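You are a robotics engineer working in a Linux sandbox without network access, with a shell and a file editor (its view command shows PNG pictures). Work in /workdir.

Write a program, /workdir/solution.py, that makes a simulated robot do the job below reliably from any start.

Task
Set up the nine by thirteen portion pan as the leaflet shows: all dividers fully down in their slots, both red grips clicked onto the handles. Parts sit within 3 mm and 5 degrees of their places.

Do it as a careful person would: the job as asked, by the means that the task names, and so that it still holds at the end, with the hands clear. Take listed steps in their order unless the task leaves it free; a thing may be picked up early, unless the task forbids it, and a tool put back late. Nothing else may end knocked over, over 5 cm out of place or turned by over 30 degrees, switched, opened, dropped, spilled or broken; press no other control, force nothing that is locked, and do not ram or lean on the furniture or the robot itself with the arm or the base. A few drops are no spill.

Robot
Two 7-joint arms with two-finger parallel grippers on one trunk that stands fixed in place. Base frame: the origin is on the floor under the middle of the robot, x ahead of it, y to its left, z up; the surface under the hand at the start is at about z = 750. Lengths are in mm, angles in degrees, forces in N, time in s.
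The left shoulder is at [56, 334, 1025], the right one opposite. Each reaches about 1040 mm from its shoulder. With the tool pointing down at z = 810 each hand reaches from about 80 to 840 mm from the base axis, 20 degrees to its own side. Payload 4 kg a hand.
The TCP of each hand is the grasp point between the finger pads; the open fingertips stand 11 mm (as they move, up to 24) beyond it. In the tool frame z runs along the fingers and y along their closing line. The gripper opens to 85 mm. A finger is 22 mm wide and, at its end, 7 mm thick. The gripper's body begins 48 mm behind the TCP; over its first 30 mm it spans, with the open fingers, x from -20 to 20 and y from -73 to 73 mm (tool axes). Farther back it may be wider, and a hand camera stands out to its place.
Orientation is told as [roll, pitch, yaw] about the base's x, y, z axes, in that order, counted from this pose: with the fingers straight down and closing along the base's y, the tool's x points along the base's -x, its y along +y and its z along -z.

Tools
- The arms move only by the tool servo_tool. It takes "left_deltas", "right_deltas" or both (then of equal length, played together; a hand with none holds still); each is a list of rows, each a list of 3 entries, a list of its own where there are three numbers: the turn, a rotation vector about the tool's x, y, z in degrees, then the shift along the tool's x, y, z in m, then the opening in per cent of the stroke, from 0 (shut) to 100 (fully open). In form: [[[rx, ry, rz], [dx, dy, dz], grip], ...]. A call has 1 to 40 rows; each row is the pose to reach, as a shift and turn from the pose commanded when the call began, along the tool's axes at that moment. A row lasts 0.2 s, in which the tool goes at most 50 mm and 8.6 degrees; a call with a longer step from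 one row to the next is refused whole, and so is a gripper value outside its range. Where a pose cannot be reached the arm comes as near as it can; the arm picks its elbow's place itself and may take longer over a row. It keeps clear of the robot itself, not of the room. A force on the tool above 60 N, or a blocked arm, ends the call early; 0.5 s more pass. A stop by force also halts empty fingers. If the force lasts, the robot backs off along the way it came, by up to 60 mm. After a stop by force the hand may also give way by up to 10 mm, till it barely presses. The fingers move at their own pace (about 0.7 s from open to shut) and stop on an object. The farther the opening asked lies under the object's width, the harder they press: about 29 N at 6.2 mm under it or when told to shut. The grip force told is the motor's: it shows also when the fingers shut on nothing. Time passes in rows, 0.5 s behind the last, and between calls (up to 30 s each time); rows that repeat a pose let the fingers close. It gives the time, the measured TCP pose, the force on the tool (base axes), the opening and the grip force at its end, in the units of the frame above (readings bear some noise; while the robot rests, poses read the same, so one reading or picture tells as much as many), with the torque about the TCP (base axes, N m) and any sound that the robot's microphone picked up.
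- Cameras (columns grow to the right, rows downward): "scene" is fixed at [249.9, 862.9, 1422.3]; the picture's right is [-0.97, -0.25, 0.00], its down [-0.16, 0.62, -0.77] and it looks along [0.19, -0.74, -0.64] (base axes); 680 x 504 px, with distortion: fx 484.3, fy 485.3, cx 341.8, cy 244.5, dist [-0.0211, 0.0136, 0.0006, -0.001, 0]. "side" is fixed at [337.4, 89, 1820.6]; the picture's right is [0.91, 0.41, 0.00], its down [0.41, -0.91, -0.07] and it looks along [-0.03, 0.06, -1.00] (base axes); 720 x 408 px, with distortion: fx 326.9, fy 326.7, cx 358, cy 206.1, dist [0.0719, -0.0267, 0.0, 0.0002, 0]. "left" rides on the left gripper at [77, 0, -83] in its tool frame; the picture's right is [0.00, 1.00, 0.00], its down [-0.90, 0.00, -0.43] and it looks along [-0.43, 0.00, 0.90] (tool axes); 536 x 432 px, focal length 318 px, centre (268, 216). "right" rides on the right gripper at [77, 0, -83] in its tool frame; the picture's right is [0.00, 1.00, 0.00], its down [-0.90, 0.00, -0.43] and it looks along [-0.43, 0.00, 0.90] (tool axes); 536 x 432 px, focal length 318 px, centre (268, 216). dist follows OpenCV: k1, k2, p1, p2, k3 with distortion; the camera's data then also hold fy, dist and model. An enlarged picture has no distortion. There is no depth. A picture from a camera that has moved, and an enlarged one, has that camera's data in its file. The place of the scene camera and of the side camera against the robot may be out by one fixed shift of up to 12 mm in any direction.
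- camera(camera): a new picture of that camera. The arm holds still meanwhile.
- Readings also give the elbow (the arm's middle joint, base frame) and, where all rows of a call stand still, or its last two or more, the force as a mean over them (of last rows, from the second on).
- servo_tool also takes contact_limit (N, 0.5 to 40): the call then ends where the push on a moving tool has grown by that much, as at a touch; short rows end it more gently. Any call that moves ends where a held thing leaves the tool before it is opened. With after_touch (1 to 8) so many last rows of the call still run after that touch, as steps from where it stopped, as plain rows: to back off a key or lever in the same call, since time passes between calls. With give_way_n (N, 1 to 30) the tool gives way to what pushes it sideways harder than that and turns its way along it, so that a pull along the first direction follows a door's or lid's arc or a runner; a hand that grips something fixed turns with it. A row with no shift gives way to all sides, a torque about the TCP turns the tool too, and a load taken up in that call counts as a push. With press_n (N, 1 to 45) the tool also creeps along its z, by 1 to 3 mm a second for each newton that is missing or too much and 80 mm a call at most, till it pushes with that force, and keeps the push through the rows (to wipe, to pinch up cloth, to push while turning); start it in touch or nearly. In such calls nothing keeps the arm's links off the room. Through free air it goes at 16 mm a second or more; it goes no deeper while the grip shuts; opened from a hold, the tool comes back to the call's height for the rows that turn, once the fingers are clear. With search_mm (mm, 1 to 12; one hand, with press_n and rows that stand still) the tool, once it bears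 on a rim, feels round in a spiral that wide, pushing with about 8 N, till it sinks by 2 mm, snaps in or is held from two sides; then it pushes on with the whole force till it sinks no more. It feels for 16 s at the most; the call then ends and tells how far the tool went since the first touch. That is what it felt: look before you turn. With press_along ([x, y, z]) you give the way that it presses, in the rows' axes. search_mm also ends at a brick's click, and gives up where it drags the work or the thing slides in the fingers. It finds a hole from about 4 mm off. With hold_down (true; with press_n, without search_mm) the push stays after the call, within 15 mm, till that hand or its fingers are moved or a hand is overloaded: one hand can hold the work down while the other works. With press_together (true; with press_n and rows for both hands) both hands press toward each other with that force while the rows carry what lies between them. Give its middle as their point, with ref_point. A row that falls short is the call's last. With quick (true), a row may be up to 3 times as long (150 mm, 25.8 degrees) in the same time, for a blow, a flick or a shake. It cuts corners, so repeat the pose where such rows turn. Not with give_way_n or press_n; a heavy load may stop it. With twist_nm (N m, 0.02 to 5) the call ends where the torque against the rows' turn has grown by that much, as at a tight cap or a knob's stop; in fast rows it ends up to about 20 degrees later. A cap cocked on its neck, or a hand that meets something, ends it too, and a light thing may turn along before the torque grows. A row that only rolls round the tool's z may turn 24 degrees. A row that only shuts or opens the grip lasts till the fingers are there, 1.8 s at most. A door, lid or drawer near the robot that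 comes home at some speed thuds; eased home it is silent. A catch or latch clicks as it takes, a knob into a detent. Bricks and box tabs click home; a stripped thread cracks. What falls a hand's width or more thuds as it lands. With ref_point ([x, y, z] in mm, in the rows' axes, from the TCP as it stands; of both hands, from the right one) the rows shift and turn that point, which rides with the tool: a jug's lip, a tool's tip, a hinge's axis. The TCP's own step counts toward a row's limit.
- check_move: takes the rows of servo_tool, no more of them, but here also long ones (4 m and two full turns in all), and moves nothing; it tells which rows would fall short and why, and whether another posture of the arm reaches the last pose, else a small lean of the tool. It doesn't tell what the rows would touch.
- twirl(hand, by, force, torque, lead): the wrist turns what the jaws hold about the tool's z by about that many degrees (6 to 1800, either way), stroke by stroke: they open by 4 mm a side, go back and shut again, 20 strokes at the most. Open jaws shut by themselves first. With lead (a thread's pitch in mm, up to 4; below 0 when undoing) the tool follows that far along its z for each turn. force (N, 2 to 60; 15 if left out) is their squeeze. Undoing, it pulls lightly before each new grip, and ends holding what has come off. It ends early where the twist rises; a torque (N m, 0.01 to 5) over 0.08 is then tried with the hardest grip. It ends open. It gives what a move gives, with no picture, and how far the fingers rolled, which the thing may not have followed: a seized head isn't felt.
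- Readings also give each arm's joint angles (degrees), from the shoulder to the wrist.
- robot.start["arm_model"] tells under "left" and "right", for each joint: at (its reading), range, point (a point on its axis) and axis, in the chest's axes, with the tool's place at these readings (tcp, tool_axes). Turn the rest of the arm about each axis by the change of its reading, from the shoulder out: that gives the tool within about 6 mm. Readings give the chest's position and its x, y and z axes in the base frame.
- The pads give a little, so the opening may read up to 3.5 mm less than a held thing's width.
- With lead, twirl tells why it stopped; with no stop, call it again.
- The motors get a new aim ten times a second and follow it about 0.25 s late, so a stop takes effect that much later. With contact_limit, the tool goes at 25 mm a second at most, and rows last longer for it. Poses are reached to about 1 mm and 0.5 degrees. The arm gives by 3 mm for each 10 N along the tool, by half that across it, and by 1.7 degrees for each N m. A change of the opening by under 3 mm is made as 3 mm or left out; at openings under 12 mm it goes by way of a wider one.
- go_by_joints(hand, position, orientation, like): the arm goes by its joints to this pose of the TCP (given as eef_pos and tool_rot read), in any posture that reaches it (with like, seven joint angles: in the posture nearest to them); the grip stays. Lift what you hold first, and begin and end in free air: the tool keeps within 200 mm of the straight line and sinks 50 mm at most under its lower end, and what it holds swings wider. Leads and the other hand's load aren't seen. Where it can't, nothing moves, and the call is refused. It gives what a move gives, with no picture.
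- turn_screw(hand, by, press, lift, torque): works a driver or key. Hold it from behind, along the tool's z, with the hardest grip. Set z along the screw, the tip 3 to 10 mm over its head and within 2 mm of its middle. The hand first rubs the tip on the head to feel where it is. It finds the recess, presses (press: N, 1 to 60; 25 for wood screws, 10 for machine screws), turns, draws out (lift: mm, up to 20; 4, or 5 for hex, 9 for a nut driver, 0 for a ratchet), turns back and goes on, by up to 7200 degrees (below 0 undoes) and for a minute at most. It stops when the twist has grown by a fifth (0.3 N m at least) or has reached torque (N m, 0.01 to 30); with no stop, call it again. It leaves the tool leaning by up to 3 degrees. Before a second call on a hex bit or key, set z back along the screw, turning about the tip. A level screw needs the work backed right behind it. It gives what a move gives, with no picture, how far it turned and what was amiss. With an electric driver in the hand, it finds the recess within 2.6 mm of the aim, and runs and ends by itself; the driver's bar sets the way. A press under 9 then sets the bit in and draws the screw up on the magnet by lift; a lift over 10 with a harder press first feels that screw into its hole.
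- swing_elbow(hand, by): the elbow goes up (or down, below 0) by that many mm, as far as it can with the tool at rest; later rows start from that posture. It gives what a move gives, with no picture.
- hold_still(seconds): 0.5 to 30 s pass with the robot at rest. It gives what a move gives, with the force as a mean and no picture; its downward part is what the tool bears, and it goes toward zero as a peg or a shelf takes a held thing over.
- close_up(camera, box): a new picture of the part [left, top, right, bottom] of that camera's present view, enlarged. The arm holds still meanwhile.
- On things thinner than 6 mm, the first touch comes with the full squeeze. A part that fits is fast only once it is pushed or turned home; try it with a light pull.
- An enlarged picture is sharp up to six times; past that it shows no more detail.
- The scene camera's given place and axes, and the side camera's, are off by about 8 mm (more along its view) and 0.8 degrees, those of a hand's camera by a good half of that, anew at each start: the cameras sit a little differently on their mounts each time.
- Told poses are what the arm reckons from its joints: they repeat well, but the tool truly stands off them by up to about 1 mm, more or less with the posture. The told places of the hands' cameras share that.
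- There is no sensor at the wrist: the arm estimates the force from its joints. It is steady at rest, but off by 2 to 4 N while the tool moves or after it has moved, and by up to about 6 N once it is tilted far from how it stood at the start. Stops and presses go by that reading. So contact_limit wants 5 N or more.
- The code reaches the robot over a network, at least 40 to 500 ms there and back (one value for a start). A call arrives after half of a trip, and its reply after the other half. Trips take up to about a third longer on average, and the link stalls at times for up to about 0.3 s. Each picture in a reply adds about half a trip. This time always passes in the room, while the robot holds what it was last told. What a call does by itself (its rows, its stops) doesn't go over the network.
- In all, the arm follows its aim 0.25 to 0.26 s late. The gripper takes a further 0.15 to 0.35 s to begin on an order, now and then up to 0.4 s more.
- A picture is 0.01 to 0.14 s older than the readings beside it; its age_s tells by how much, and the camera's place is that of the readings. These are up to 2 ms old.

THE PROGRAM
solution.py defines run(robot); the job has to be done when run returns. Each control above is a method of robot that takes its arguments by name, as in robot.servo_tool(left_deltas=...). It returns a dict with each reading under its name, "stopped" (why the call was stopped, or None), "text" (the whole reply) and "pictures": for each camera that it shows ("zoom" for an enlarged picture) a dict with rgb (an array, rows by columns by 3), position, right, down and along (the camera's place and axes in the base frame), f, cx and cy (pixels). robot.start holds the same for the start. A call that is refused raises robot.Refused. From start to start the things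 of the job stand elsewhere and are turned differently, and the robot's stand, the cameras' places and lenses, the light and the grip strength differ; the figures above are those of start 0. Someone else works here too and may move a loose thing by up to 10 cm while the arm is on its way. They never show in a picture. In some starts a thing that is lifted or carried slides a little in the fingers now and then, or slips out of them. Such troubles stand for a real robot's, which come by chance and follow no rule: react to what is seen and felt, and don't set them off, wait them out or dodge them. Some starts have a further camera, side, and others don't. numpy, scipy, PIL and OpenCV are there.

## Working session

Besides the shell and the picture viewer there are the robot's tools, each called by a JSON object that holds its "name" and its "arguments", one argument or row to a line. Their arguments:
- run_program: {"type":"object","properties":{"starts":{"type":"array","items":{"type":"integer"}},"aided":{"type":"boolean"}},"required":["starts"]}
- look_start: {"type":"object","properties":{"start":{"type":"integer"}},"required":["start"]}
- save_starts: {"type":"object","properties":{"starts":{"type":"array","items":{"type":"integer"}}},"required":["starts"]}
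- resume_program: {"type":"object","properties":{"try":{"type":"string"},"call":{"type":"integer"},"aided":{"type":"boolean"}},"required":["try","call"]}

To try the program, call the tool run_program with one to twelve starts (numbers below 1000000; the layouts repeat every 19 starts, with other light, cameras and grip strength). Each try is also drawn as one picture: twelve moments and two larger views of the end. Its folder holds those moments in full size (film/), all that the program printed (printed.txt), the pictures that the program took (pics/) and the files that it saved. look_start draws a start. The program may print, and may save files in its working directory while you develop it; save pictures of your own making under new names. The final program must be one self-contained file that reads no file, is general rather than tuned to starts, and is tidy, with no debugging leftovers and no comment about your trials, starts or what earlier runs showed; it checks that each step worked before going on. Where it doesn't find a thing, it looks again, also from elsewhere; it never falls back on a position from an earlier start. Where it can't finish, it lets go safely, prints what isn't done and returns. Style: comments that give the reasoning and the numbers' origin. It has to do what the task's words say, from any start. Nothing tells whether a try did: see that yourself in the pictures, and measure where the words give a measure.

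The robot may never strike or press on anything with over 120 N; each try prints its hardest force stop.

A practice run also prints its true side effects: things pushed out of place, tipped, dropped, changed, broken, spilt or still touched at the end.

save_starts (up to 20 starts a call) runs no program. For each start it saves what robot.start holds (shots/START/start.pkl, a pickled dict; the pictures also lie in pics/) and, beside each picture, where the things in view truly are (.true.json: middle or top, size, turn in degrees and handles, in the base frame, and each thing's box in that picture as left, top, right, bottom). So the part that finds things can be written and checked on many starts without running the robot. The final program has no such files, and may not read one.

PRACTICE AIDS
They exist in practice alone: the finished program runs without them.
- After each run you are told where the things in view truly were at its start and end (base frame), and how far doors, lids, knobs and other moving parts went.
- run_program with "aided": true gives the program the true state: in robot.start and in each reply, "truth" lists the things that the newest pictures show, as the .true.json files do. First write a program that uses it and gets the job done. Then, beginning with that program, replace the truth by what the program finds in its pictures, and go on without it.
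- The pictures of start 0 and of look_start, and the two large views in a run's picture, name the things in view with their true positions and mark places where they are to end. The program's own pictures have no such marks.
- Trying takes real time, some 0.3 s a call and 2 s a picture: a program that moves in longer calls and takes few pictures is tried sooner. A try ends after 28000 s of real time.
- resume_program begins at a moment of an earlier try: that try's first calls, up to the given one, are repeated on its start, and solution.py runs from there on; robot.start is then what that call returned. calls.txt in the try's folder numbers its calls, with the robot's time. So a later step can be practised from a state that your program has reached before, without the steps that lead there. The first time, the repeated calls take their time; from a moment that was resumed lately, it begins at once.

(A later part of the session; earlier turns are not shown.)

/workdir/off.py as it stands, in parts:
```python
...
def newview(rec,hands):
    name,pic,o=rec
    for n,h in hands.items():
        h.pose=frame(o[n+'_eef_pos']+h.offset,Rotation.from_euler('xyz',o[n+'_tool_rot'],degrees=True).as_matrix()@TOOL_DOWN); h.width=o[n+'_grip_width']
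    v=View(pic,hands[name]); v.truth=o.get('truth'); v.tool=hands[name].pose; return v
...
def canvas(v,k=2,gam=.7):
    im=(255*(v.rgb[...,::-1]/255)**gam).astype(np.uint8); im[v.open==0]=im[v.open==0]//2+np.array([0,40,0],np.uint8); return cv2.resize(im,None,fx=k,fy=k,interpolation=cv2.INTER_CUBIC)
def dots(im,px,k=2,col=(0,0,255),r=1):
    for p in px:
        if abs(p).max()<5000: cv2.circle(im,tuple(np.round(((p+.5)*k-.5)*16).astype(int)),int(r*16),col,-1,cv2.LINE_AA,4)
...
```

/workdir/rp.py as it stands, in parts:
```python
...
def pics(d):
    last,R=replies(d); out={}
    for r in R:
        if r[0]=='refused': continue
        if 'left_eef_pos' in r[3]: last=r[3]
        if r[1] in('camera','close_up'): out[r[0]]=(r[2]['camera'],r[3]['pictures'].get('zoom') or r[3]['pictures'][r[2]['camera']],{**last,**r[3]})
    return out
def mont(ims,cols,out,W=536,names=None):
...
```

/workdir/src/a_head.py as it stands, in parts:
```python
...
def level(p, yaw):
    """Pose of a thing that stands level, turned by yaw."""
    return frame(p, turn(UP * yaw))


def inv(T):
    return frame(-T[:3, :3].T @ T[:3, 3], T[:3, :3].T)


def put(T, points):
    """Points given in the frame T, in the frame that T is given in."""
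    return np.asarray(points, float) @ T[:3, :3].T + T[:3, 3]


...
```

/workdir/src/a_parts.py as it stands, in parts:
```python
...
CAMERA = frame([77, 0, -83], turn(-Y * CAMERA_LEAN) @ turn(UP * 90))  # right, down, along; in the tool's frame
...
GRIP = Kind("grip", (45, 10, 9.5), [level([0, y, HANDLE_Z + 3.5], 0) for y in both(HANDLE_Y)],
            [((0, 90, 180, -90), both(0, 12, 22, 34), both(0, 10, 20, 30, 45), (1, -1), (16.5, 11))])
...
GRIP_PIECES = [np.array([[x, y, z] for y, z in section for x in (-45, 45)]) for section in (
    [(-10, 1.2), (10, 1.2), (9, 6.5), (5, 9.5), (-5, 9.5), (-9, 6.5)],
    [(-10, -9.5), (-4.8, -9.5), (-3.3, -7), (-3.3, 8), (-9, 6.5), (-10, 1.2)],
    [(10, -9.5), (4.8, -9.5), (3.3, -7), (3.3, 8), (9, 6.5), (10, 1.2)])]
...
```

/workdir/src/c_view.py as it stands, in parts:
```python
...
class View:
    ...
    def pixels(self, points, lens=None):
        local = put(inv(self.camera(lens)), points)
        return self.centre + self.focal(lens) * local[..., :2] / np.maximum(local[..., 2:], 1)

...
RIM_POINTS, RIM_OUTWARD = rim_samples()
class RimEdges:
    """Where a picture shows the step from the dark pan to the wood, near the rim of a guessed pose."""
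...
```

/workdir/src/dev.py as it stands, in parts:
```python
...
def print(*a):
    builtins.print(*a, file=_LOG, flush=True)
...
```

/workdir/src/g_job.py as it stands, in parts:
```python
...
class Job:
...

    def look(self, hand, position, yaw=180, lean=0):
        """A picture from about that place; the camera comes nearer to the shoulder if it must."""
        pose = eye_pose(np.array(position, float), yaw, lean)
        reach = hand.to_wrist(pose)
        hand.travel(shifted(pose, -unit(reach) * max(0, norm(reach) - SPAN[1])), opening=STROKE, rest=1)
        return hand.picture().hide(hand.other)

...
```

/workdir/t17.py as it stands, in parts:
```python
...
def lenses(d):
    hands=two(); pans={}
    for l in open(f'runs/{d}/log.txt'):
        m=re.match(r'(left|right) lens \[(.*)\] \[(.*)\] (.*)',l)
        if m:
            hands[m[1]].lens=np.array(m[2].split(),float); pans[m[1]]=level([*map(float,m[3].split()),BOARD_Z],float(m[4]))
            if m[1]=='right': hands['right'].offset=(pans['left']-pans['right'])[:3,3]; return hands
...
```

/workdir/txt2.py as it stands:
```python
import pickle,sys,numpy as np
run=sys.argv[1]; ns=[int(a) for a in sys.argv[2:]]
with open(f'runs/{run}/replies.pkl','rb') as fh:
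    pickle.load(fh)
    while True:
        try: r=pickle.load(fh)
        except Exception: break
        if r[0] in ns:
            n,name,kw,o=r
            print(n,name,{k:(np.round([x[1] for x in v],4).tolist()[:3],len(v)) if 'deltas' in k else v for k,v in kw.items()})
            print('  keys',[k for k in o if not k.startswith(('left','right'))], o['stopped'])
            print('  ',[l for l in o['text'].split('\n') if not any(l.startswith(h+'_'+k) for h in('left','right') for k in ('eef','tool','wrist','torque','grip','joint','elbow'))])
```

View /workdir/v/a.png

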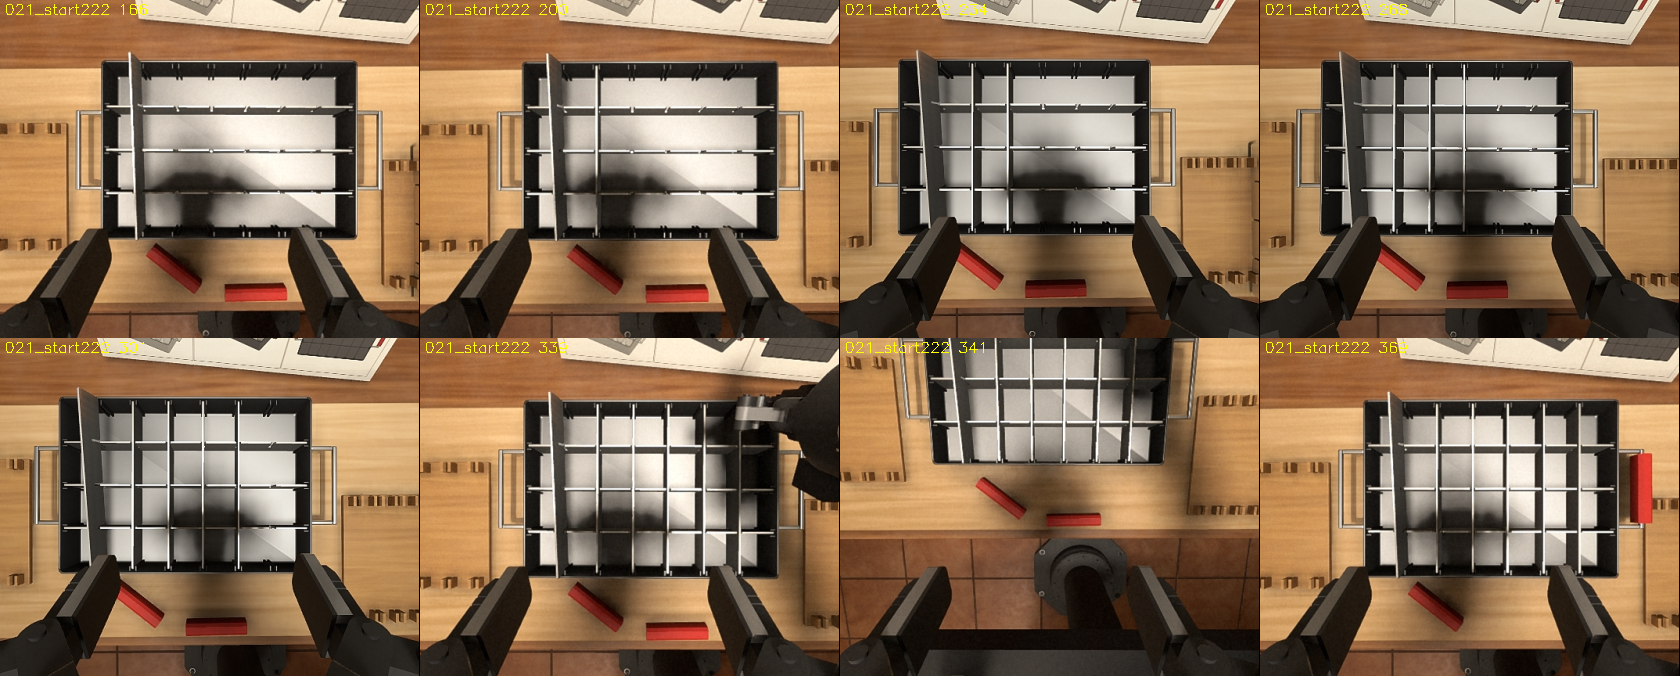

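```bash
cd /workdir && sed -n 36,150p runs/021_start215/log.txt | sed -E 's/ q \[[^]]*\]//; s/ +/ /g' | grep -v "close_up" | cut -c1-165
```

```text
 #32 71s r se [ 419.6 -599.5 1059.8] [ 0 0 -180] F [-1 -1 0] w 85.3 
 #33 74s l se [ 532.7 63.6 1033.4] [ 0 25 180] F [0 0 2] w 85.3 
 #34 camera left 
pan moved [ 0.1 -0.3] 0.0
 #35 77s l se [ 503.7 327.7 1037.7] [ 0 26 180] F [0 0 1] w 85.3 
 #36 camera left 
RACK long divider 3 of 3
PICK long divider left [547.7 287.1 793. ] {'roll': 0, 'along': 0, 'lean': 0, 'depth': 25, 'skew': 0}
 #37 82s l se [547.6 286.7 869.6] [ 0 0 180] F [ 1 -1 0] w 15.8 
 #38 camera left 
last look [ 0. 0.2 -0. ] 0.46 [0.9]
 #39 83s l se [547.8 287.3 860.2] [ 0 0 180] F [ 0 -2 1] w 15.8 
 #40 86s l se [547.6 287.4 814.5] [ 0 0 180] F [0 1 1] w 15.8 {'contact_limit': 7} 
 #41 87s l se [547.6 287.6 814.7] [ 0 0 180] F [0 1 1] w 2.2 
 #42 89s l se [547.9 287.1 886.8] [ 0 0 180] F [ 0 -1 -1] w 2.2 
 #43 93s l se [639.9 65.2 885.8] [ 0 0 101] F [1 0 1] w 0.0 ['stopped in row 15 (left hand): the held thing left the tool; the commanded pose is now the measured one
a long divider slipped out of the left hand; trying again
 #44 94s l se [639.9 65.2 886.2] [ 0 0 101] F [1 0 1] w 15.8 
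 #45 96s l se [640.1 65.5 955.7] [ 0 0 101] F [ 0 0 -1] w 15.8 
 #46 100s l se [ 532.1 64.1 1032.8] [ 0 25 -180] F [0 0 1] w 85.3 
 #47 camera left 
pan moved [0.2 0.2] -0.01
 #48 103s l se [ 505.8 348.2 1039.5] [ 0 26 -180] F [-1 -1 0] w 85.3 
 #49 camera left 
RACK long divider 2 of 2
 #50 107s l se [ 423.6 34.1 1079.9] [ 0 16 -180] F [0 0 1] w 85.3 
 #51 camera left 
 #52 110s l se [ 565.5 196.6 1025.4] [ 32 18 -171] F [ 0 -1 -1] w 85.3 
 #53 camera left 
 #54 112s l se [ 657.5 184.3 1042.4] [ 26 -1 -177] F [ 1 -1 -1] w 85.3 
 #55 camera left 
 #56 115s l se [ 595.1 89.9 1065.8] [ 0 15 150] F [2 1 0] w 85.3 
 #57 camera left 
 #58 117s l se [ 571.6 -43. 1039.5] [-28 4 145] F [-2 1 0] w 85.3 
 #59 camera left 
 #60 120s l se [ 488. 64.5 1026.5] [-31 18 111] F [0 0 0] w 85.3 
 #61 camera left 
SEEN long divider [-0.8 63.2 34.1] x [-0.4 0.9 0.2] z [-0.9 -0.4 -0.1] 0.82 
PICK long divider left [596.2 97.1 796.1] {'roll': 90, 'along': 0, 'lean': 0, 'depth': 11, 'skew': 0}
 #62 137s l se [596.2 84.9 861.3] [ -4 -10 116] F [ 0 -1 0] w 56.5 
 #63 camera left 
last look [ 0.5 -0. 0.1] 0.85 [0.9]
 #64 138s l se [595.8 89.3 838.1] [ -4 -10 116] F [-1 0 1] w 56.5 
 #65 142s l se [595.6 95.4 807.6] [ -4 -10 116] F [0 0 1] w 56.5 {'contact_limit': 7} 
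 #66 144s l se [595.6 95.2 807.7] [ -4 -10 116] F [0 0 1] w 45.7 
 #67 148s l se [595.9 95.2 883.7] [ -4 -10 116] F [ 0 0 -2] w 45.7 {'contact_limit': 20} 
 #68 check l ['every row is in reach']
 #69 152s l se [601.7 43.6 880.4] [ 61 0 150] F [ 2 -2 -4] w 45.7 
 #70 158s r se [ 611.7 -83.3 1120.1] [-25 0 177] F [ 0 -1 0] w 85.3 
 #71 camera right 
 #72 160s r se [ 516.9 -49.6 1122.7] [ -9 28 -153] F [ 1 -2 0] w 85.3 
 #73 camera right 
 #74 163s r se [ 535.6 51.7 1141.3] [ 13 8 -117] F [ 1 -3 0] w 85.3 
 #75 camera right 
 #76 165s r se [ 439.1 -10.2 1094.2] [ 30 28 -109] F [2 0 1] w 85.3 
 #77 camera right 
HELD [-0.3 0.3 -0.6] [0.1 0.2 0. ] 0.64 
PASS right {'roll': 0, 'along': -47, 'lean': 0, 'depth': 25, 'skew': 0}
 #78 173s r se [609.7 -36.1 971.8] [-30 0 149] F [ 2 -1 0] w 15.5 
 #79 camera right 
last look [ 0. -0.7 0. ] 0.44 [0.9]
 #80 175s r se [621.1 -15.9 932.5] [-30 0 150] F [ 1 -1 1] w 15.5 
 #81 178s r se [632.2 2.6 892.9] [-30 0 150] F [ 1 -1 2] w 15.5 {'contact_limit': 7} 
 #82 179s r se [632.7 2.8 893.2] [-30 0 150] F [ 0 -4 1] w 2.2 
 #83 180s l se [601.3 43.3 881.2] [ 60 0 150] F [ 3 -2 -4] w 60.8 
 #84 182s l se [627. 87.9 909.9] [ 60 0 150] F [ 3 -3 -4] w 60.8 
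 #85 187s l se [ 418.5 600.3 1059.4] [ 0 0 -180] F [0 0 0] w 60.8 
 #86 190s r se [653.4 -12.7 887. ] [ 0 0 89] F [ 1 -1 -1] w 2.2 
post cost 2.1
 #87 195s l se [ 498.1 69. 1088.8] [-38 21 74] F [1 0 0] w 85.3 
watch [0.8 0.2 2.4] [ 0.1 -0.5 -0.1] 0.65 rim [0.5 0.2]
 #90 198s r se [653.5 -13.1 863.5] [ 0 0 89] F [ 2 -2 0] w 2.2 
watch [ 0.1 -0.2 0.4] [ 0.1 -0. -0.1] 0.68 rim [0.6 0.4]
entry error [ 0.6 -0.8 0.6] [-0.3 -0.3 -0.2]
 #93 199s r se [653.5 -13.4 864.1] [ 0 0 89] F [ 1 -2 0] w 2.2 
watch [-0.2 -0. -1.2] [ 0.2 0.1 -0.1] 0.67 rim [0.6 0.3]
entry error [ 0.2 -0.9 -0. ] [-0.3 -0.2 -0.2]
 #96 203s r se [653.4 -14. 847.8] [ 0 0 89] F [-1 -3 2] w 2.2 {'contact_limit': 7} 
watch [ 0.3 -0.2 2. ] [ 0.2 -1. -0.2] 0.65 rim [0.6 0.4]
 #99 206s r se [653.4 -14. 832.8] [ 0 0 89] F [ 0 -4 1] w 2.2 {'contact_limit': 10} ["stopped in row 7 (right hand): the force on the tool changed by as much as was 
 #100 208s r se [653.4 -14. 832.8] [ 0 0 89] F [ 0 -3 1] w 2.2 {'contact_limit': 8} ["stopped in row 8 (right hand): the force on the tool changed by as much as was 
seat 24.9928105234261
 #101 209s r se [653.4 -13.8 832.8] [ 0 0 89] F [ 1 -2 0] w 15.8 
 #102 210s r se [653.8 -13.3 892.8] [ 0 0 89] F [ 0 -1 -1] w 15.8 
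 #103 213s r se [ 652.1 -102. 887. ] [ 0 1 90] F [ 1 -3 0] w 0.0 
 #104 216s r se [ 652.9 -102. 851.4] [ 0 1 90] F [-1 -2 0] w 0.0 {'contact_limit': 8} ["stopped in row 12 (right hand): the force on the tool changed by as much as w
PRESS right -137.0 15.4
 #105 217s r se [ 652.1 -102.3 901. ] [ 0 1 90] F [ 0 -1 -2] w 0.0 
 #106 220s l se [654.7 170. 885.1] [ 0 0 90] F [0 0 2] w 0.0 
 #107 222s l se [654.6 169.7 879.5] [ 0 0 90] F [0 0 2] w 0.0 {'contact_limit': 8} ["stopped in row 5 (left hand): the force on the tool changed by as much as was as
PRESS left 137.0 43.5
 #108 223s l se [654.6 169.9 929.1] [ 0 0 90] F [ 0 0 -1] w 0.0 
 #109 225s r se [ 650.6 -102.9 885.2] [ 0 0 89] F [ 0 -1 1] w 0.0 
 #110 228s r se [ 651.6 -102.7 851.3] [ 0 0 89] F [ 0 -2 2] w 0.0 {'contact_limit': 8} ["stopped in row 12 (right hand): the force on the tool changed by as much as 
 #111 232s r se [ 651.8 -102.7 850. ] [ 0 0 89] F [-1 -2 3] w 0.0 {'contact_limit': 20} ["stopped in row 18 (right hand): the force on the tool changed by as much as
PRESS right -137.0 14.0
 #112 233s r se [ 651.4 -102.7 899.3] [ 0 0 89] F [ 1 -2 -2] w 0.0 
 #113 234s l se [655.2 170.8 885.1] [ 0 0 90] F [ 0 -1 1] w 0.0 
 #114 236s l se [654.6 170.7 879.5] [ 0 0 90] F [-1 0 2] w 0.0 {'contact_limit': 8} ["stopped in row 5 (left hand): the force on the tool changed by as much as was a
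 #115 240s l se [653.9 171. 874.3] [ 0 0 90] F [-3 0 1] w 0.0 {'contact_limit': 20} ["stopped in row 16 (left hand): the force on the tool changed by as much as was 
PRESS left 137.0 38.3
 #116 241s l se [655.2 170.8 924.3] [ 0 0 90] F [1 0 0] w 0.0 
 #117 243s r se [ 651.9 -102.5 885.2] [ 0 0 90] F [ 1 -2 0] w 0.0 
 #118 246s r se [ 652.3 -102.9 850.6] [ 0 0 89] F [ 0 -1 3] w 0.0 {'contact_limit': 8} ["stopped in row 12 (right hand): the force on the tool changed by as much as 
 #119 250s r se [ 652.5 -103.2 849.5] [ 0 0 90] F [ 0 -2 3] w 0.0 {'contact_limit': 20} ["stopped in row 18 (right hand): the force on the tool changed by as much as
PRESS right -137.0 13.5
 #120 251s r se [ 651.8 -102.7 899.4] [ 0 0 90] F [ 1 -1 -1] w 0.0 
```

```bash
cd /workdir && sed -n 151,400p runs/021_start215/log.txt | sed -E 's/ q \[[^]]*\]//; s/ +/ /g' | grep -v "^ #" | cut -c1-150 | head -40; grep -n -B3 -m1 "pan is not" runs/021_start215/log.txt | cut -c1-100;  python rp.py 4 420 021_start215:94,95,97,98
```

```text
PRESS left 137.0 37.5
the long divider is not home in its place; trying again
pan moved [1.7 0.7] -0.42
RACK long divider 2 of 2
SEEN long divider [60.8 -0.4 53.9] x [0. 1. 0.1] z [ 0. -0.1 1. ] 0.62 
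PICK long divider left [659. 33.2 815.9] {'roll': 0, 'along': 0, 'lean': 5, 'depth': 25, 'skew': -3}
last look [-0.1 0.3 -0. ] 0.39 [0.8]
post cost 2.1
watch [ 0.4 -0.5 2.1] [ 0.3 1.5 -0. ] 0.69 rim []
the pan is not where it was; trying again
pan moved [ 1.6 -3.2] -0.34
HELD [ 0.7 -1.1 0.2] [-1.2 1.2 0.2] 0.67 
post cost 0.8
watch [-0. 0.5 1.6] [ 1.5 0.2 -0. ] 0.71 rim []
the pan is not where it was; trying again
pan moved [ 0.1 -0. ] -0.27
RACK long divider 2 of 2
SEEN long divider [-11.9 22.7 54.4] x [0.9 0.5 0. ] z [-0.5 0.9 -0. ] 0.87 
PICK long divider left [588.5 54.4 816.4] {'roll': 0, 'along': 0, 'lean': 0, 'depth': 25, 'skew': 45}
last look [-0. 0.4 0. ] 0.83 [0.8]
post cost 5.2
watch [-1.9 -0.6 1.4] [0.2 0.1 0. ] 0.66 rim []
the pan is not where it was; trying again
pan moved [-0.3 0.7] 0.26
HELD [-0.5 0.3 -3.3] [0.2 0.1 0.1] 0.72 
post cost 2.0
watch [-0.2 0.2 0.3] [-0.4 -0. 0. ] 0.69 rim []
the pan is not where it was; trying again
pan moved [0. 7.6] -0.26
RACK long divider 2 of 2
SEEN long divider [-0.4 -8.7 75.5] x [-0.8 0.5 -0. ] z [-0. 0. 1.] 0.73 
PICK long divider left [599.1 31.1 837.5] {'roll': 0, 'along': 0, 'lean': 0, 'depth': 25, 'skew': 0}
last look [ 0. -0.1 0. ] 0.39 [0.8]
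post cost 2.1
watch [ 0.3 -0.2 2.1] [ 0. -0.1 0.1] 0.67 rim []
the pan is not where it was; trying again
a long divider slipped out of the left hand; trying again
pan moved [-0.1 1.8] -0.01
RACK long divider 2 of 2
SEEN long divider [-26.6 77.5 38.7] x [ 0.4 -0.9 -0.2] z [-0.9 -0.4 -0.1] 0.79 
189-   #151 close_up right [170, 235, 366, 392] 
190-   #152 close_up right [172, 39, 367, 197] 
191-watch [ 0.4 -0.5  2.1] [ 0.3  1.5 -0. ] 0.69 rim []
192:the pan is not where it was; trying again
```

View /workdir/v/a.png

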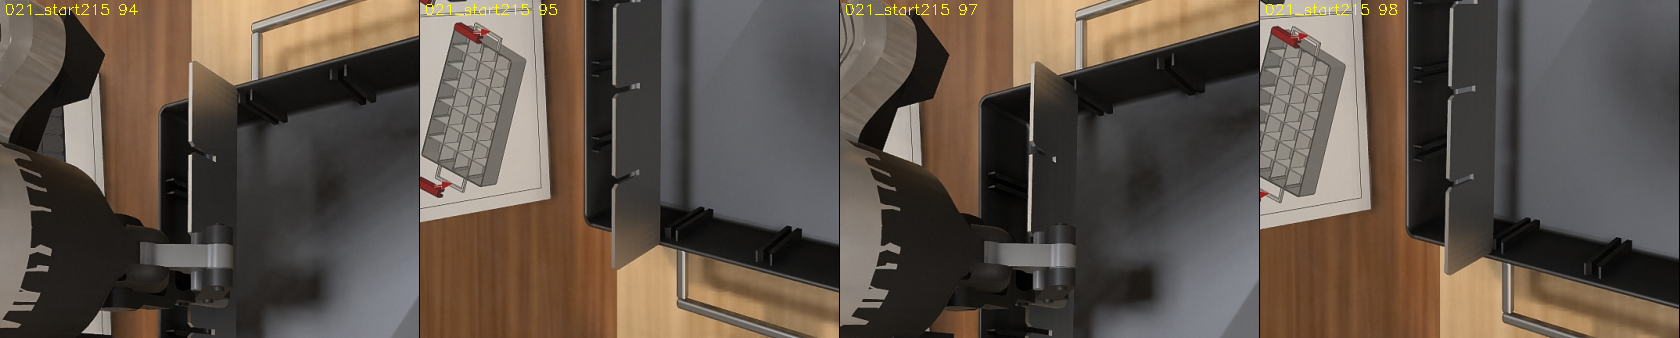

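```bash
cd /workdir && sed -n 184,191p runs/021_start215/log.txt | cut -c1-140; cat > t31.py <<'EOF'
from t17 import *
d='021_start215'; P=pics(d); hands=lenses(d); ims=[]
pan=level([597,35,762],-0.7)
for n in (151,152):
    v=newview(P[n],hands); im=canvas(v,1)
    e=RimEdges(v,pan,8); print(n,e.expected,len(e.points),put(inv(pan),v.eye), [(o,int((e.outward@o>.9).sum())) for o in (X,-X,Y,-Y)])
    dots(im,v.pixels(put(pan,RIM_POINTS)),1,(0,0,255),1.5); dots(im,e.pixels,1,(0,255,0),1.5); ims.append(im)
    ims.append(cv2.cvtColor(np.clip(v.warmth*2+60,0,255).astype(np.uint8),cv2.COLOR_GRAY2BGR))
mont(ims,4,'v/a.png',420)
EOF
python t31.py
```

```text
   #147 312s l se [657.9  32.8 838.5] [ 0 -2 88] F [-2  0  1] w 2.2 q [ 18  64 -31  43  30  79  53]  
   #148 316s l se [659.1  32.6 906.4] [ 0 -2 88] F [ 0 -1 -9] w 2.5 q [ 19  61 -32  36  29  87  55] {'contact_limit': 20} 
   #149 318s l se [654.4  35.8 888.7] [ 0  5 89] F [ 0  0 -9] w 2.5 q [ 12  60 -36  46  27  78  54]  
post cost 2.1
   #150 323s r se [ 498.6    5.3 1088. ] [ 37  20 -76] F [ 2 -2  1] w 85.3 q [  9  10 -32 104  11  26  51]  
   #151 close_up right [170, 235, 366, 392] 
   #152 close_up right [172, 39, 367, 197] 
watch [ 0.4 -0.5  2.1] [ 0.3  1.5 -0. ] 0.69 rim []
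151 45 21 [-156.05    4.09  420.14] [(array([1., 0., 0.]), 21), (array([-1., -0., -0.]), 0), (array([0., 1., 0.]), 0), (array([-0., -1., -0.]), 0)]
152 43 23 [-156.05    3.89  420.24] [(array([1., 0., 0.]), 19), (array([-1., -0., -0.]), 0), (array([0., 1., 0.]), 4), (array([-0., -1., -0.]), 0)]
```

View /workdir/v/a.png

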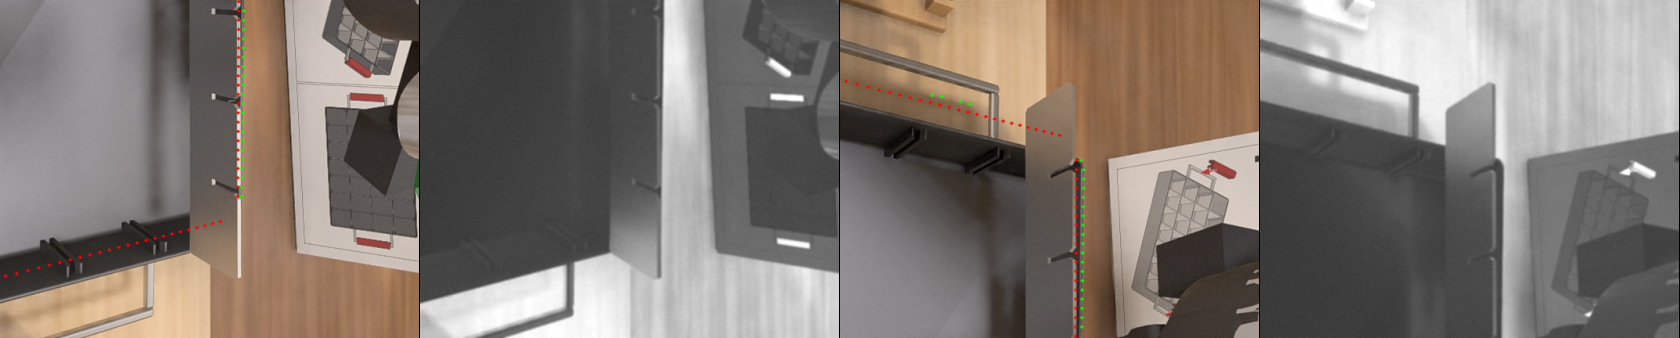

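```bash
cd /workdir && cat > t32.py <<'EOF'
import re,glob,numpy as np
def nums(s): return np.array(re.findall(r'-?\d+\.?\d*(?:e-?\d+)?',s),float)
ok=[]
for f in sorted(glob.glob('runs/01[4-9]_*/log.txt')+glob.glob('runs/02*/log.txt')):
    kind=None; ee=w=None
    for l in open(f):
        if l.startswith(('PICK','PASS')):
            if l.startswith('PICK'): kind=l.split()[1]
            al=re.search(r"'along': ([-\d.]+)",l)[1]
        if l.startswith('entry error'): ee=nums(l)
        if l.startswith('watch'): w=nums(l)
        if l.startswith(('CAUGHT','seat')):
            h=164 if kind=='long' else 113.5
            lat=ee[1]+np.array([-h,h])*np.radians(ee[5]); up=w[2]+np.array([h,-h])*np.radians(w[4])
            if l[0]=='C' or float(l.split()[1])>3: print(f[5:17],kind,al,l.strip()[:22],'lat',lat.round(1),'up',up.round(1),'ex',ee[0])
            else: ok.append([kind=='long',abs(w[4]),up.max(),abs(lat).max(),abs(up[0]-up[1])])
ok=np.array(ok,float)
for k in (1,0): r=ok[ok[:,0]==k]; print(len(r),'pivot,up,lat,diff pct 50/95/99/100\n',np.percentile(r[:,1:],[50,95,99,100],axis=0).T.round(1))
EOF
python t32.py; echo; grep -E "CHECK|clicks|PRESS|again|in hand" runs/021_start211/log.txt | tail -22 | cut -c1-90 | head -14; echo; grep -B7 "missed the grip" runs/021_start225/log.txt | sed -E 's/ q \[[^]]*\]//; s/ +/ /g' | cut -c1-150
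```

```text
014_start104 short -21 CAUGHT True 1.74820920 lat [-0.6  1. ] up [ 0.7 -6.1] ex 0.5
014_start104 short -21 CAUGHT True 3.76998519 lat [-1.5  0.1] up [ 6. -9.] ex -0.5
014_start106 long 0 CAUGHT True -1.6121442 lat [-0.8 -2. ] up [-4.6  4.6] ex -0.0
015_start108 short -21 CAUGHT True 2.83800223 lat [0.4 0.4] up [ 2.3 -8.7] ex -0.2
015_start108 short -21 CAUGHT True -3.0107929 lat [-0.3  0.1] up [-4.4  7.4] ex 0.3
015_start109 long -47 CAUGHT True -1.5241945 lat [1. 1.] up [-2.6  6. ] ex 0.2
015_start109 short 21 seat 3.944746658783401 lat [-0.  -0.8] up [2.8 4.4] ex -0.0
015_start109 short -28.6 CAUGHT False -0.309590 lat [1.4 2.6] up [-0.6  0.6] ex 0.2
015_start112 long -14 CAUGHT True -2.5986203 lat [-0.3 -1.5] up [-6.5  8.3] ex -0.4
017_start115 short 21 CAUGHT True -6.2945013 lat [-0.5  0.3] up [-13.8  11.2] ex 0.2
017_start117 short 36 CAUGHT True -1.9535954 lat [-0.3  0.5] up [-8.1 -0.1] ex -0.5
018_start120 short -21 seat 22.27824317118302 lat [ 0.1 -0.3] up [0.5 0.1] ex -0.3
019_start122 short -36 CAUGHT True -1.6228252 lat [ 0. -0.] up [-2.9  3.5] ex 0.3
019_start124 short 21 CAUGHT True -4.8561633 lat [-0.6 -0.2] up [-16.2   3.2] ex 0.5
019_start125 short 21 CAUGHT True 2.50944084 lat [-0.7  0.1] up [ 6.5 -3.5] ex -0.3
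020_start203 long 0 CAUGHT True -2.5441614 lat [ 0.3 -0.3] up [-7.6  6.8] ex -0.4
020_start204 short 21 CAUGHT True -5.8298903 lat [0.4 0.4] up [-14.6   8.4] ex 0.3
020_start206 short -21 CAUGHT False -2.656979 lat [-0.5 -0.1] up [-4.3  6.3] ex 0.5
020_start209 long 0 CAUGHT True 1.20946976 lat [0.8 0.2] up [ 3.4 -3.4] ex -0.4
020_start209 long 0 CAUGHT True -3.3641245 lat [0.1 0.1] up [-10.3   9.1] ex 0.6
021_start213 short -80 seat 41.60139161659367 lat [-0.3  0.1] up [-0.  -0.4] ex -0.5
021_start214 long 0 seat 3.394487828895876 lat [-0.8 -1.4] up [-0.2  1.6] ex -0.4
021_start215 long -47 seat 24.9928105234261 lat [-0.3 -1.5] up [-0.9  4.9] ex 0.2
156 pivot,up,lat,diff pct 50/95/99/100
 [[0.1 0.3 0.5 1.2]
 [0.2 1.1 2.5 4. ]
 [0.7 1.5 1.8 1.9]
 [0.6 1.7 2.8 6.9]]
289 pivot,up,lat,diff pct 50/95/99/100
 [[0.1 0.5 0.8 1.2]
 [0.3 1.4 2.3 3. ]
 [0.5 1.2 1.9 2.2]
 [0.4 2.  3.2 4.8]]

PRESS right 86.5 -0.3
PRESS right -86.5 -0.4
PRESS right 86.5 -0.5
in hand [-0.7  0.4 -2.9] [ 0.   0.  -0.5] 0.97 
in hand [ 0.2 -0.1  0. ] [ 0.  -0.1  0. ] 0.97 
clicks 1 -2.412898525574974
in hand [-0.5 -0.3  0. ] [-0.   0.8 -0.1] 0.9 
CHECK [-0.5  0.2 -1.6] [-0.1 -0.2  0.2] 0.84 
in hand [-0.3  0.9  0.2] [ 0.   1.4 -0.4] 0.97 
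in hand [ 0.2 -0.3  0.1] [ 0.  -0.1  0. ] 0.98 
clicks 1 -2.4168463101462976
in hand [-0.1  0.1  0.3] [0.  0.1 0. ] 0.98 
CHECK [ -4.6  -2.9 -10.3] [ 6.5  2.1 -0.7] 0.71 
the grip is not home in its place; trying again

 #457 close_up left [123, 95, 409, 326] 
last look [ 1.5 0.2 -0. ] 0.79
 #458 901s l se [454.4 74.8 823.4] [ -1 0 147] F [-3 -1 0] w 33.5 
 #459 903s l se [454.4 74.3 786.6] [ -1 0 147] F [ 0 -3 -1] w 33.5 {'contact_limit': 7} 
 #460 904s l se [454.7 74.5 786.8] [ -1 0 147] F [ 0 -3 -1] w 0.0 
 #461 905s l se [454.7 74.6 786.8] [ -1 0 147] F [ 0 -3 -1] w 33.8 
 #462 907s l se [454.6 74.6 837.2] [ -1 0 147] F [ 0 -2 -2] w 33.8 
the fingers missed the grip; trying again
```

```bash
cd /workdir && awk '/slipped out/{c++} c>=2' runs/021_start213/log.txt | grep -v "^   #" | sed -E 's/ +/ /g' | cut -c1-130 | head -48
```

```text
a short divider slipped out of the right hand; trying again
pan moved [0.4 0.2] -0.05
RACK short divider 0 of 0
SEEN short divider [ -56.5 -214.1 5.4] x [ 1. -0.1 -0. ] z [ 0.1 1. -0.2] 0.78 
DRAG right [-34.1 -27.5 -5.5] 0 [-77.3 20.8 0. ]
pan moved [-0.1 -0.2] 0.03
RACK short divider 0 of 0
SEEN short divider [-128.2 -190.2 1.9] x [-1. 0.1 0. ] z [ 0.1 1. -0. ] 0.74 
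pan moved [ 0.4 -0.2] -0.28
PICK short divider left [ 471.8 -229.8 763.9] {'roll': -90, 'along': 18, 'lean': 35, 'depth': 2, 'skew': 0}
last look [-0.3 -0. -1. ] 0.78 [0.8]
pan moved [-0. -0.6] -0.05
RACK short divider 0 of 0
SEEN short divider [ 1.9 0.1 52.3] x [1. 0.1 0. ] z [-0.1 1. -0.1] 0.81 
pan moved [-0.3 0.6] 0.36
PICK short divider right [602.6 -40.4 814.3] {'roll': 90, 'along': -12, 'lean': 35, 'depth': 2, 'skew': 3}
last look [-0.6 0.1 0.5] 0.82 [0.9]
HELD [ 0.9 1. -0.5] [ 2.2 -0. -0.5] 0.59 
PASS left {'roll': 0, 'along': -80, 'lean': 5, 'depth': 25, 'skew': 0}
last look [ 0. -0.5 0. ] 0.41 [0.8]
post cost 0.9
watch [-2.1 0.3 1.3] [-0.1 0.4 -0. ] 0.58 rim [1.6 0.3]
watch [0.7 0.3 0.4] [-0.2 -0.1 -0. ] 0.47 rim [0.6]
entry error [1.1 0.4 0. ] [ 0.1 -0.3 0.1]
watch [-0.1 0.4 -0.3] [-0.1 0. -0. ] 0.47 rim [0.6]
entry error [ 1.1 0.3 -0.1] [ 0.1 -0.2 0.1]
watch [-0. 0.6 -0.2] [-0.1 0. 0. ] 0.5 rim [0.6]
entry error [-0.5 -0.1 0.6] [ 0.1 -0.2 0.1]
watch [-0.1 0.3 -0.2] [-0.1 0.1 -0.3] 0.5 rim [0.6]
seat 41.60139161659367
PRESS left -86.5 43.7
PRESS right 86.5 26.0
PRESS right -86.5 22.1
PRESS right 86.5 14.7
PRESS right -86.5 22.2
PRESS right 86.5 14.7
the short divider is not home in its place; trying again
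pan moved [-0.2 -2.9] 0.64
RACK short divider 0 of 0
SEEN short divider [ 5.2 -93.7 11.8] x [-1. 0. 0.1] z [-0. 0.9 -0.4] 0.51 
SEEN short divider [ -0.3 -115.8 46.7] x [ 1. -0. -0.1] z [ 0.1 -0. 1. ] 0.53 
SEEN short divider [-111. 377.7 -1.4] x [-1. 0. -0.] z [ 0. 1. -0.] 0.43 
SEEN short divider [ -1.1 -114.2 46.3] x [-1. 0. 0.1] z [ 0.1 -0.1 1. ] 0.51 
SEEN short divider [-210.1 -308. 7.1] x [ 0. -1. 0.] z [-0.9 -0. -0.3] 0.51 
PICK short divider right [ 601.1 -158.7 808.7] {'roll': 0, 'along': 21, 'lean': 0, 'depth': 25, 'skew': 0}
last look [-0. -0.5 0. ] 0.44 [0.9]
post cost 0.9
watch [1. 1. 0.8] [ 0.4 -0.8 0. ] 0.61 rim [-0.2 -0.4]
```

```bash
cd /workdir && grep -B8 -A26 "CHECK \[ -4.6" runs/021_start211/log.txt | sed -E 's/ +/ /g' | grep -v "rolls" | cut -c1-130 | awk 'NR<12 || !/^ #/'; N=$(grep -B4 "CHECK \[ -4.6" runs/021_start211/log.txt | grep close_up | awk '{print substr($1,2)}' | paste -sd,); python rp.py 2 420 021_start211:$N
```

```text
 #405 close_up left [88, 123, 445, 411] 
in hand [-0.1 0.1 0.3] [0. 0.1 0. ] 0.98 
 #406 862s l se [495.8 209.8 827.6] [ 0 2 -180] F [-1 1 -1] w 34.0 q [ -1 37 -25 104 23 42 -36] 
 #407 863s l se [495.3 209.1 887.8] [ 0 2 -180] F [-1 1 -1] w 34.0 q [ -3 31 -28 100 19 51 -33] 
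 #408 865s l se [560.3 251.7 970.3] [ 14 -24 179] F [0 2 0] w 85.2 q [-11 52 -30 52 4 102 -15] 
 #409 close_up left [162, 56, 395, 243] 
 #410 872s l se [414.2 237. 967.7] [-21 -21 31] F [0 0 0] w 85.2 q [-75 14 -99 133 42 25 98] 
 #411 close_up left [156, 47, 396, 241] 
CHECK [ -4.6 -2.9 -10.3] [ 6.5 2.1 -0.7] 0.71 
the grip is not home in its place; trying again
 #412 878s l se [ 419.9 600.4 1061. ] [ 0 0 -180] F [-1 1 0] w 85.2 q [-68 26 -50 79 20 83 19] 
pan moved [-0. -0.3] -0.07
SEEN grip [ 0.8 198.4 47.9] x [-1. -0. -0.] z [-0. -0.2 1. ] 0.48 
PICK grip left [495.3 208. 809.9] {'roll': 0, 'along': 0, 'lean': 0, 'depth': 16.5, 'skew': 10}
last look [ 0.5 -2. -0. ] 0.91
```

View /workdir/v/a.png

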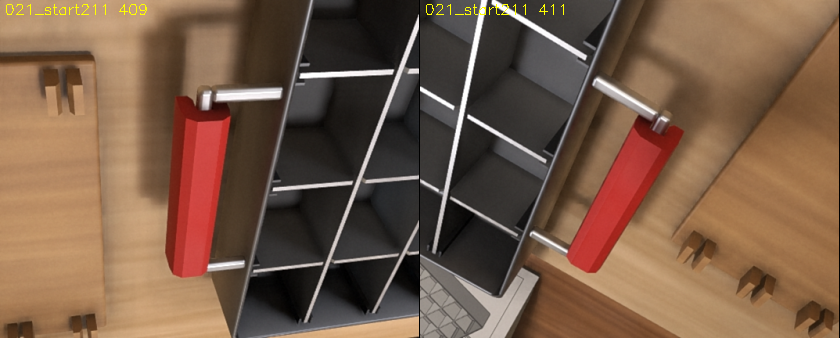

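```bash
cd /workdir && grep lens runs/021_start211/log.txt; cat > t33.py <<'EOF'
from t17 import *
d='021_start211'; P=pics(d); hands=lenses(d); ims=[]
pan=level([492.3,10.8,762],0)
for n in (409,411):
    v=newview(P[n],hands); im=canvas(v,1); print(P[n][1].get('age_s'), [k for k in P[n][2] if 'time' in k], P[n][1]['position'], put(v.tool,CAMERA[:3,3]))
    dots(im,v.pixels(put(pan,RIM_POINTS)),1,(0,255,0),1.5)
    for piece in GRIP_PIECES:
        q=v.pixels(put(pan@GRIP.slots[1],piece)); cv2.polylines(im,[cv2.convexHull(q.astype(np.int32))],True,(255,255,0),1)
    ims.append(im)
mont(ims,2,'v/a.png',420)
EOF
python t33.py; python txt2.py 021_start211 410 | cut -c1-200 | head -9
```

```text
left lens [-1.1 -4.4  3.6  0.2 -0.5  0.1 -0.1] [494.6  10.1] -0.127342049551981
right lens [-7.4  0.8  4.6  0.2 -0.5 -0.5 -0.1] [492.3  10.5] -0.057228997327913055
0.032 ['time_s', '2.30 times; it has an f, cx and cy of its own'] [ 664.5  270.5 1011.5] [ 663.59  270.58 1012.64]
0.04 ['time_s', '2.23 times; it has an f, cx and cy of its own'] [ 314.7  210.3 1011. ] [ 313.42  210.74 1012.1 ]
410 servo_tool {'left_deltas': ([[-0.0047, 0.0001, 0.0023], [-0.0094, 0.0002, 0.0045], [-0.0142, 0.0003, 0.0068]], 29)}
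  keys ['stopped', 'text', 'time_s', 'chest position', 'chest axes', 'pictures'] None
   ['time_s: 872.0', "left joints allow a turn about the tool's z of: [110.0, -320.0]", 'chest position: [0.0, -0.0, 1024.9]', 'chest axes: [[1.0, 0.0, 0.0], [0.0, 1.0, 0.0], [0.0, 0.0, 1.0]]']
```

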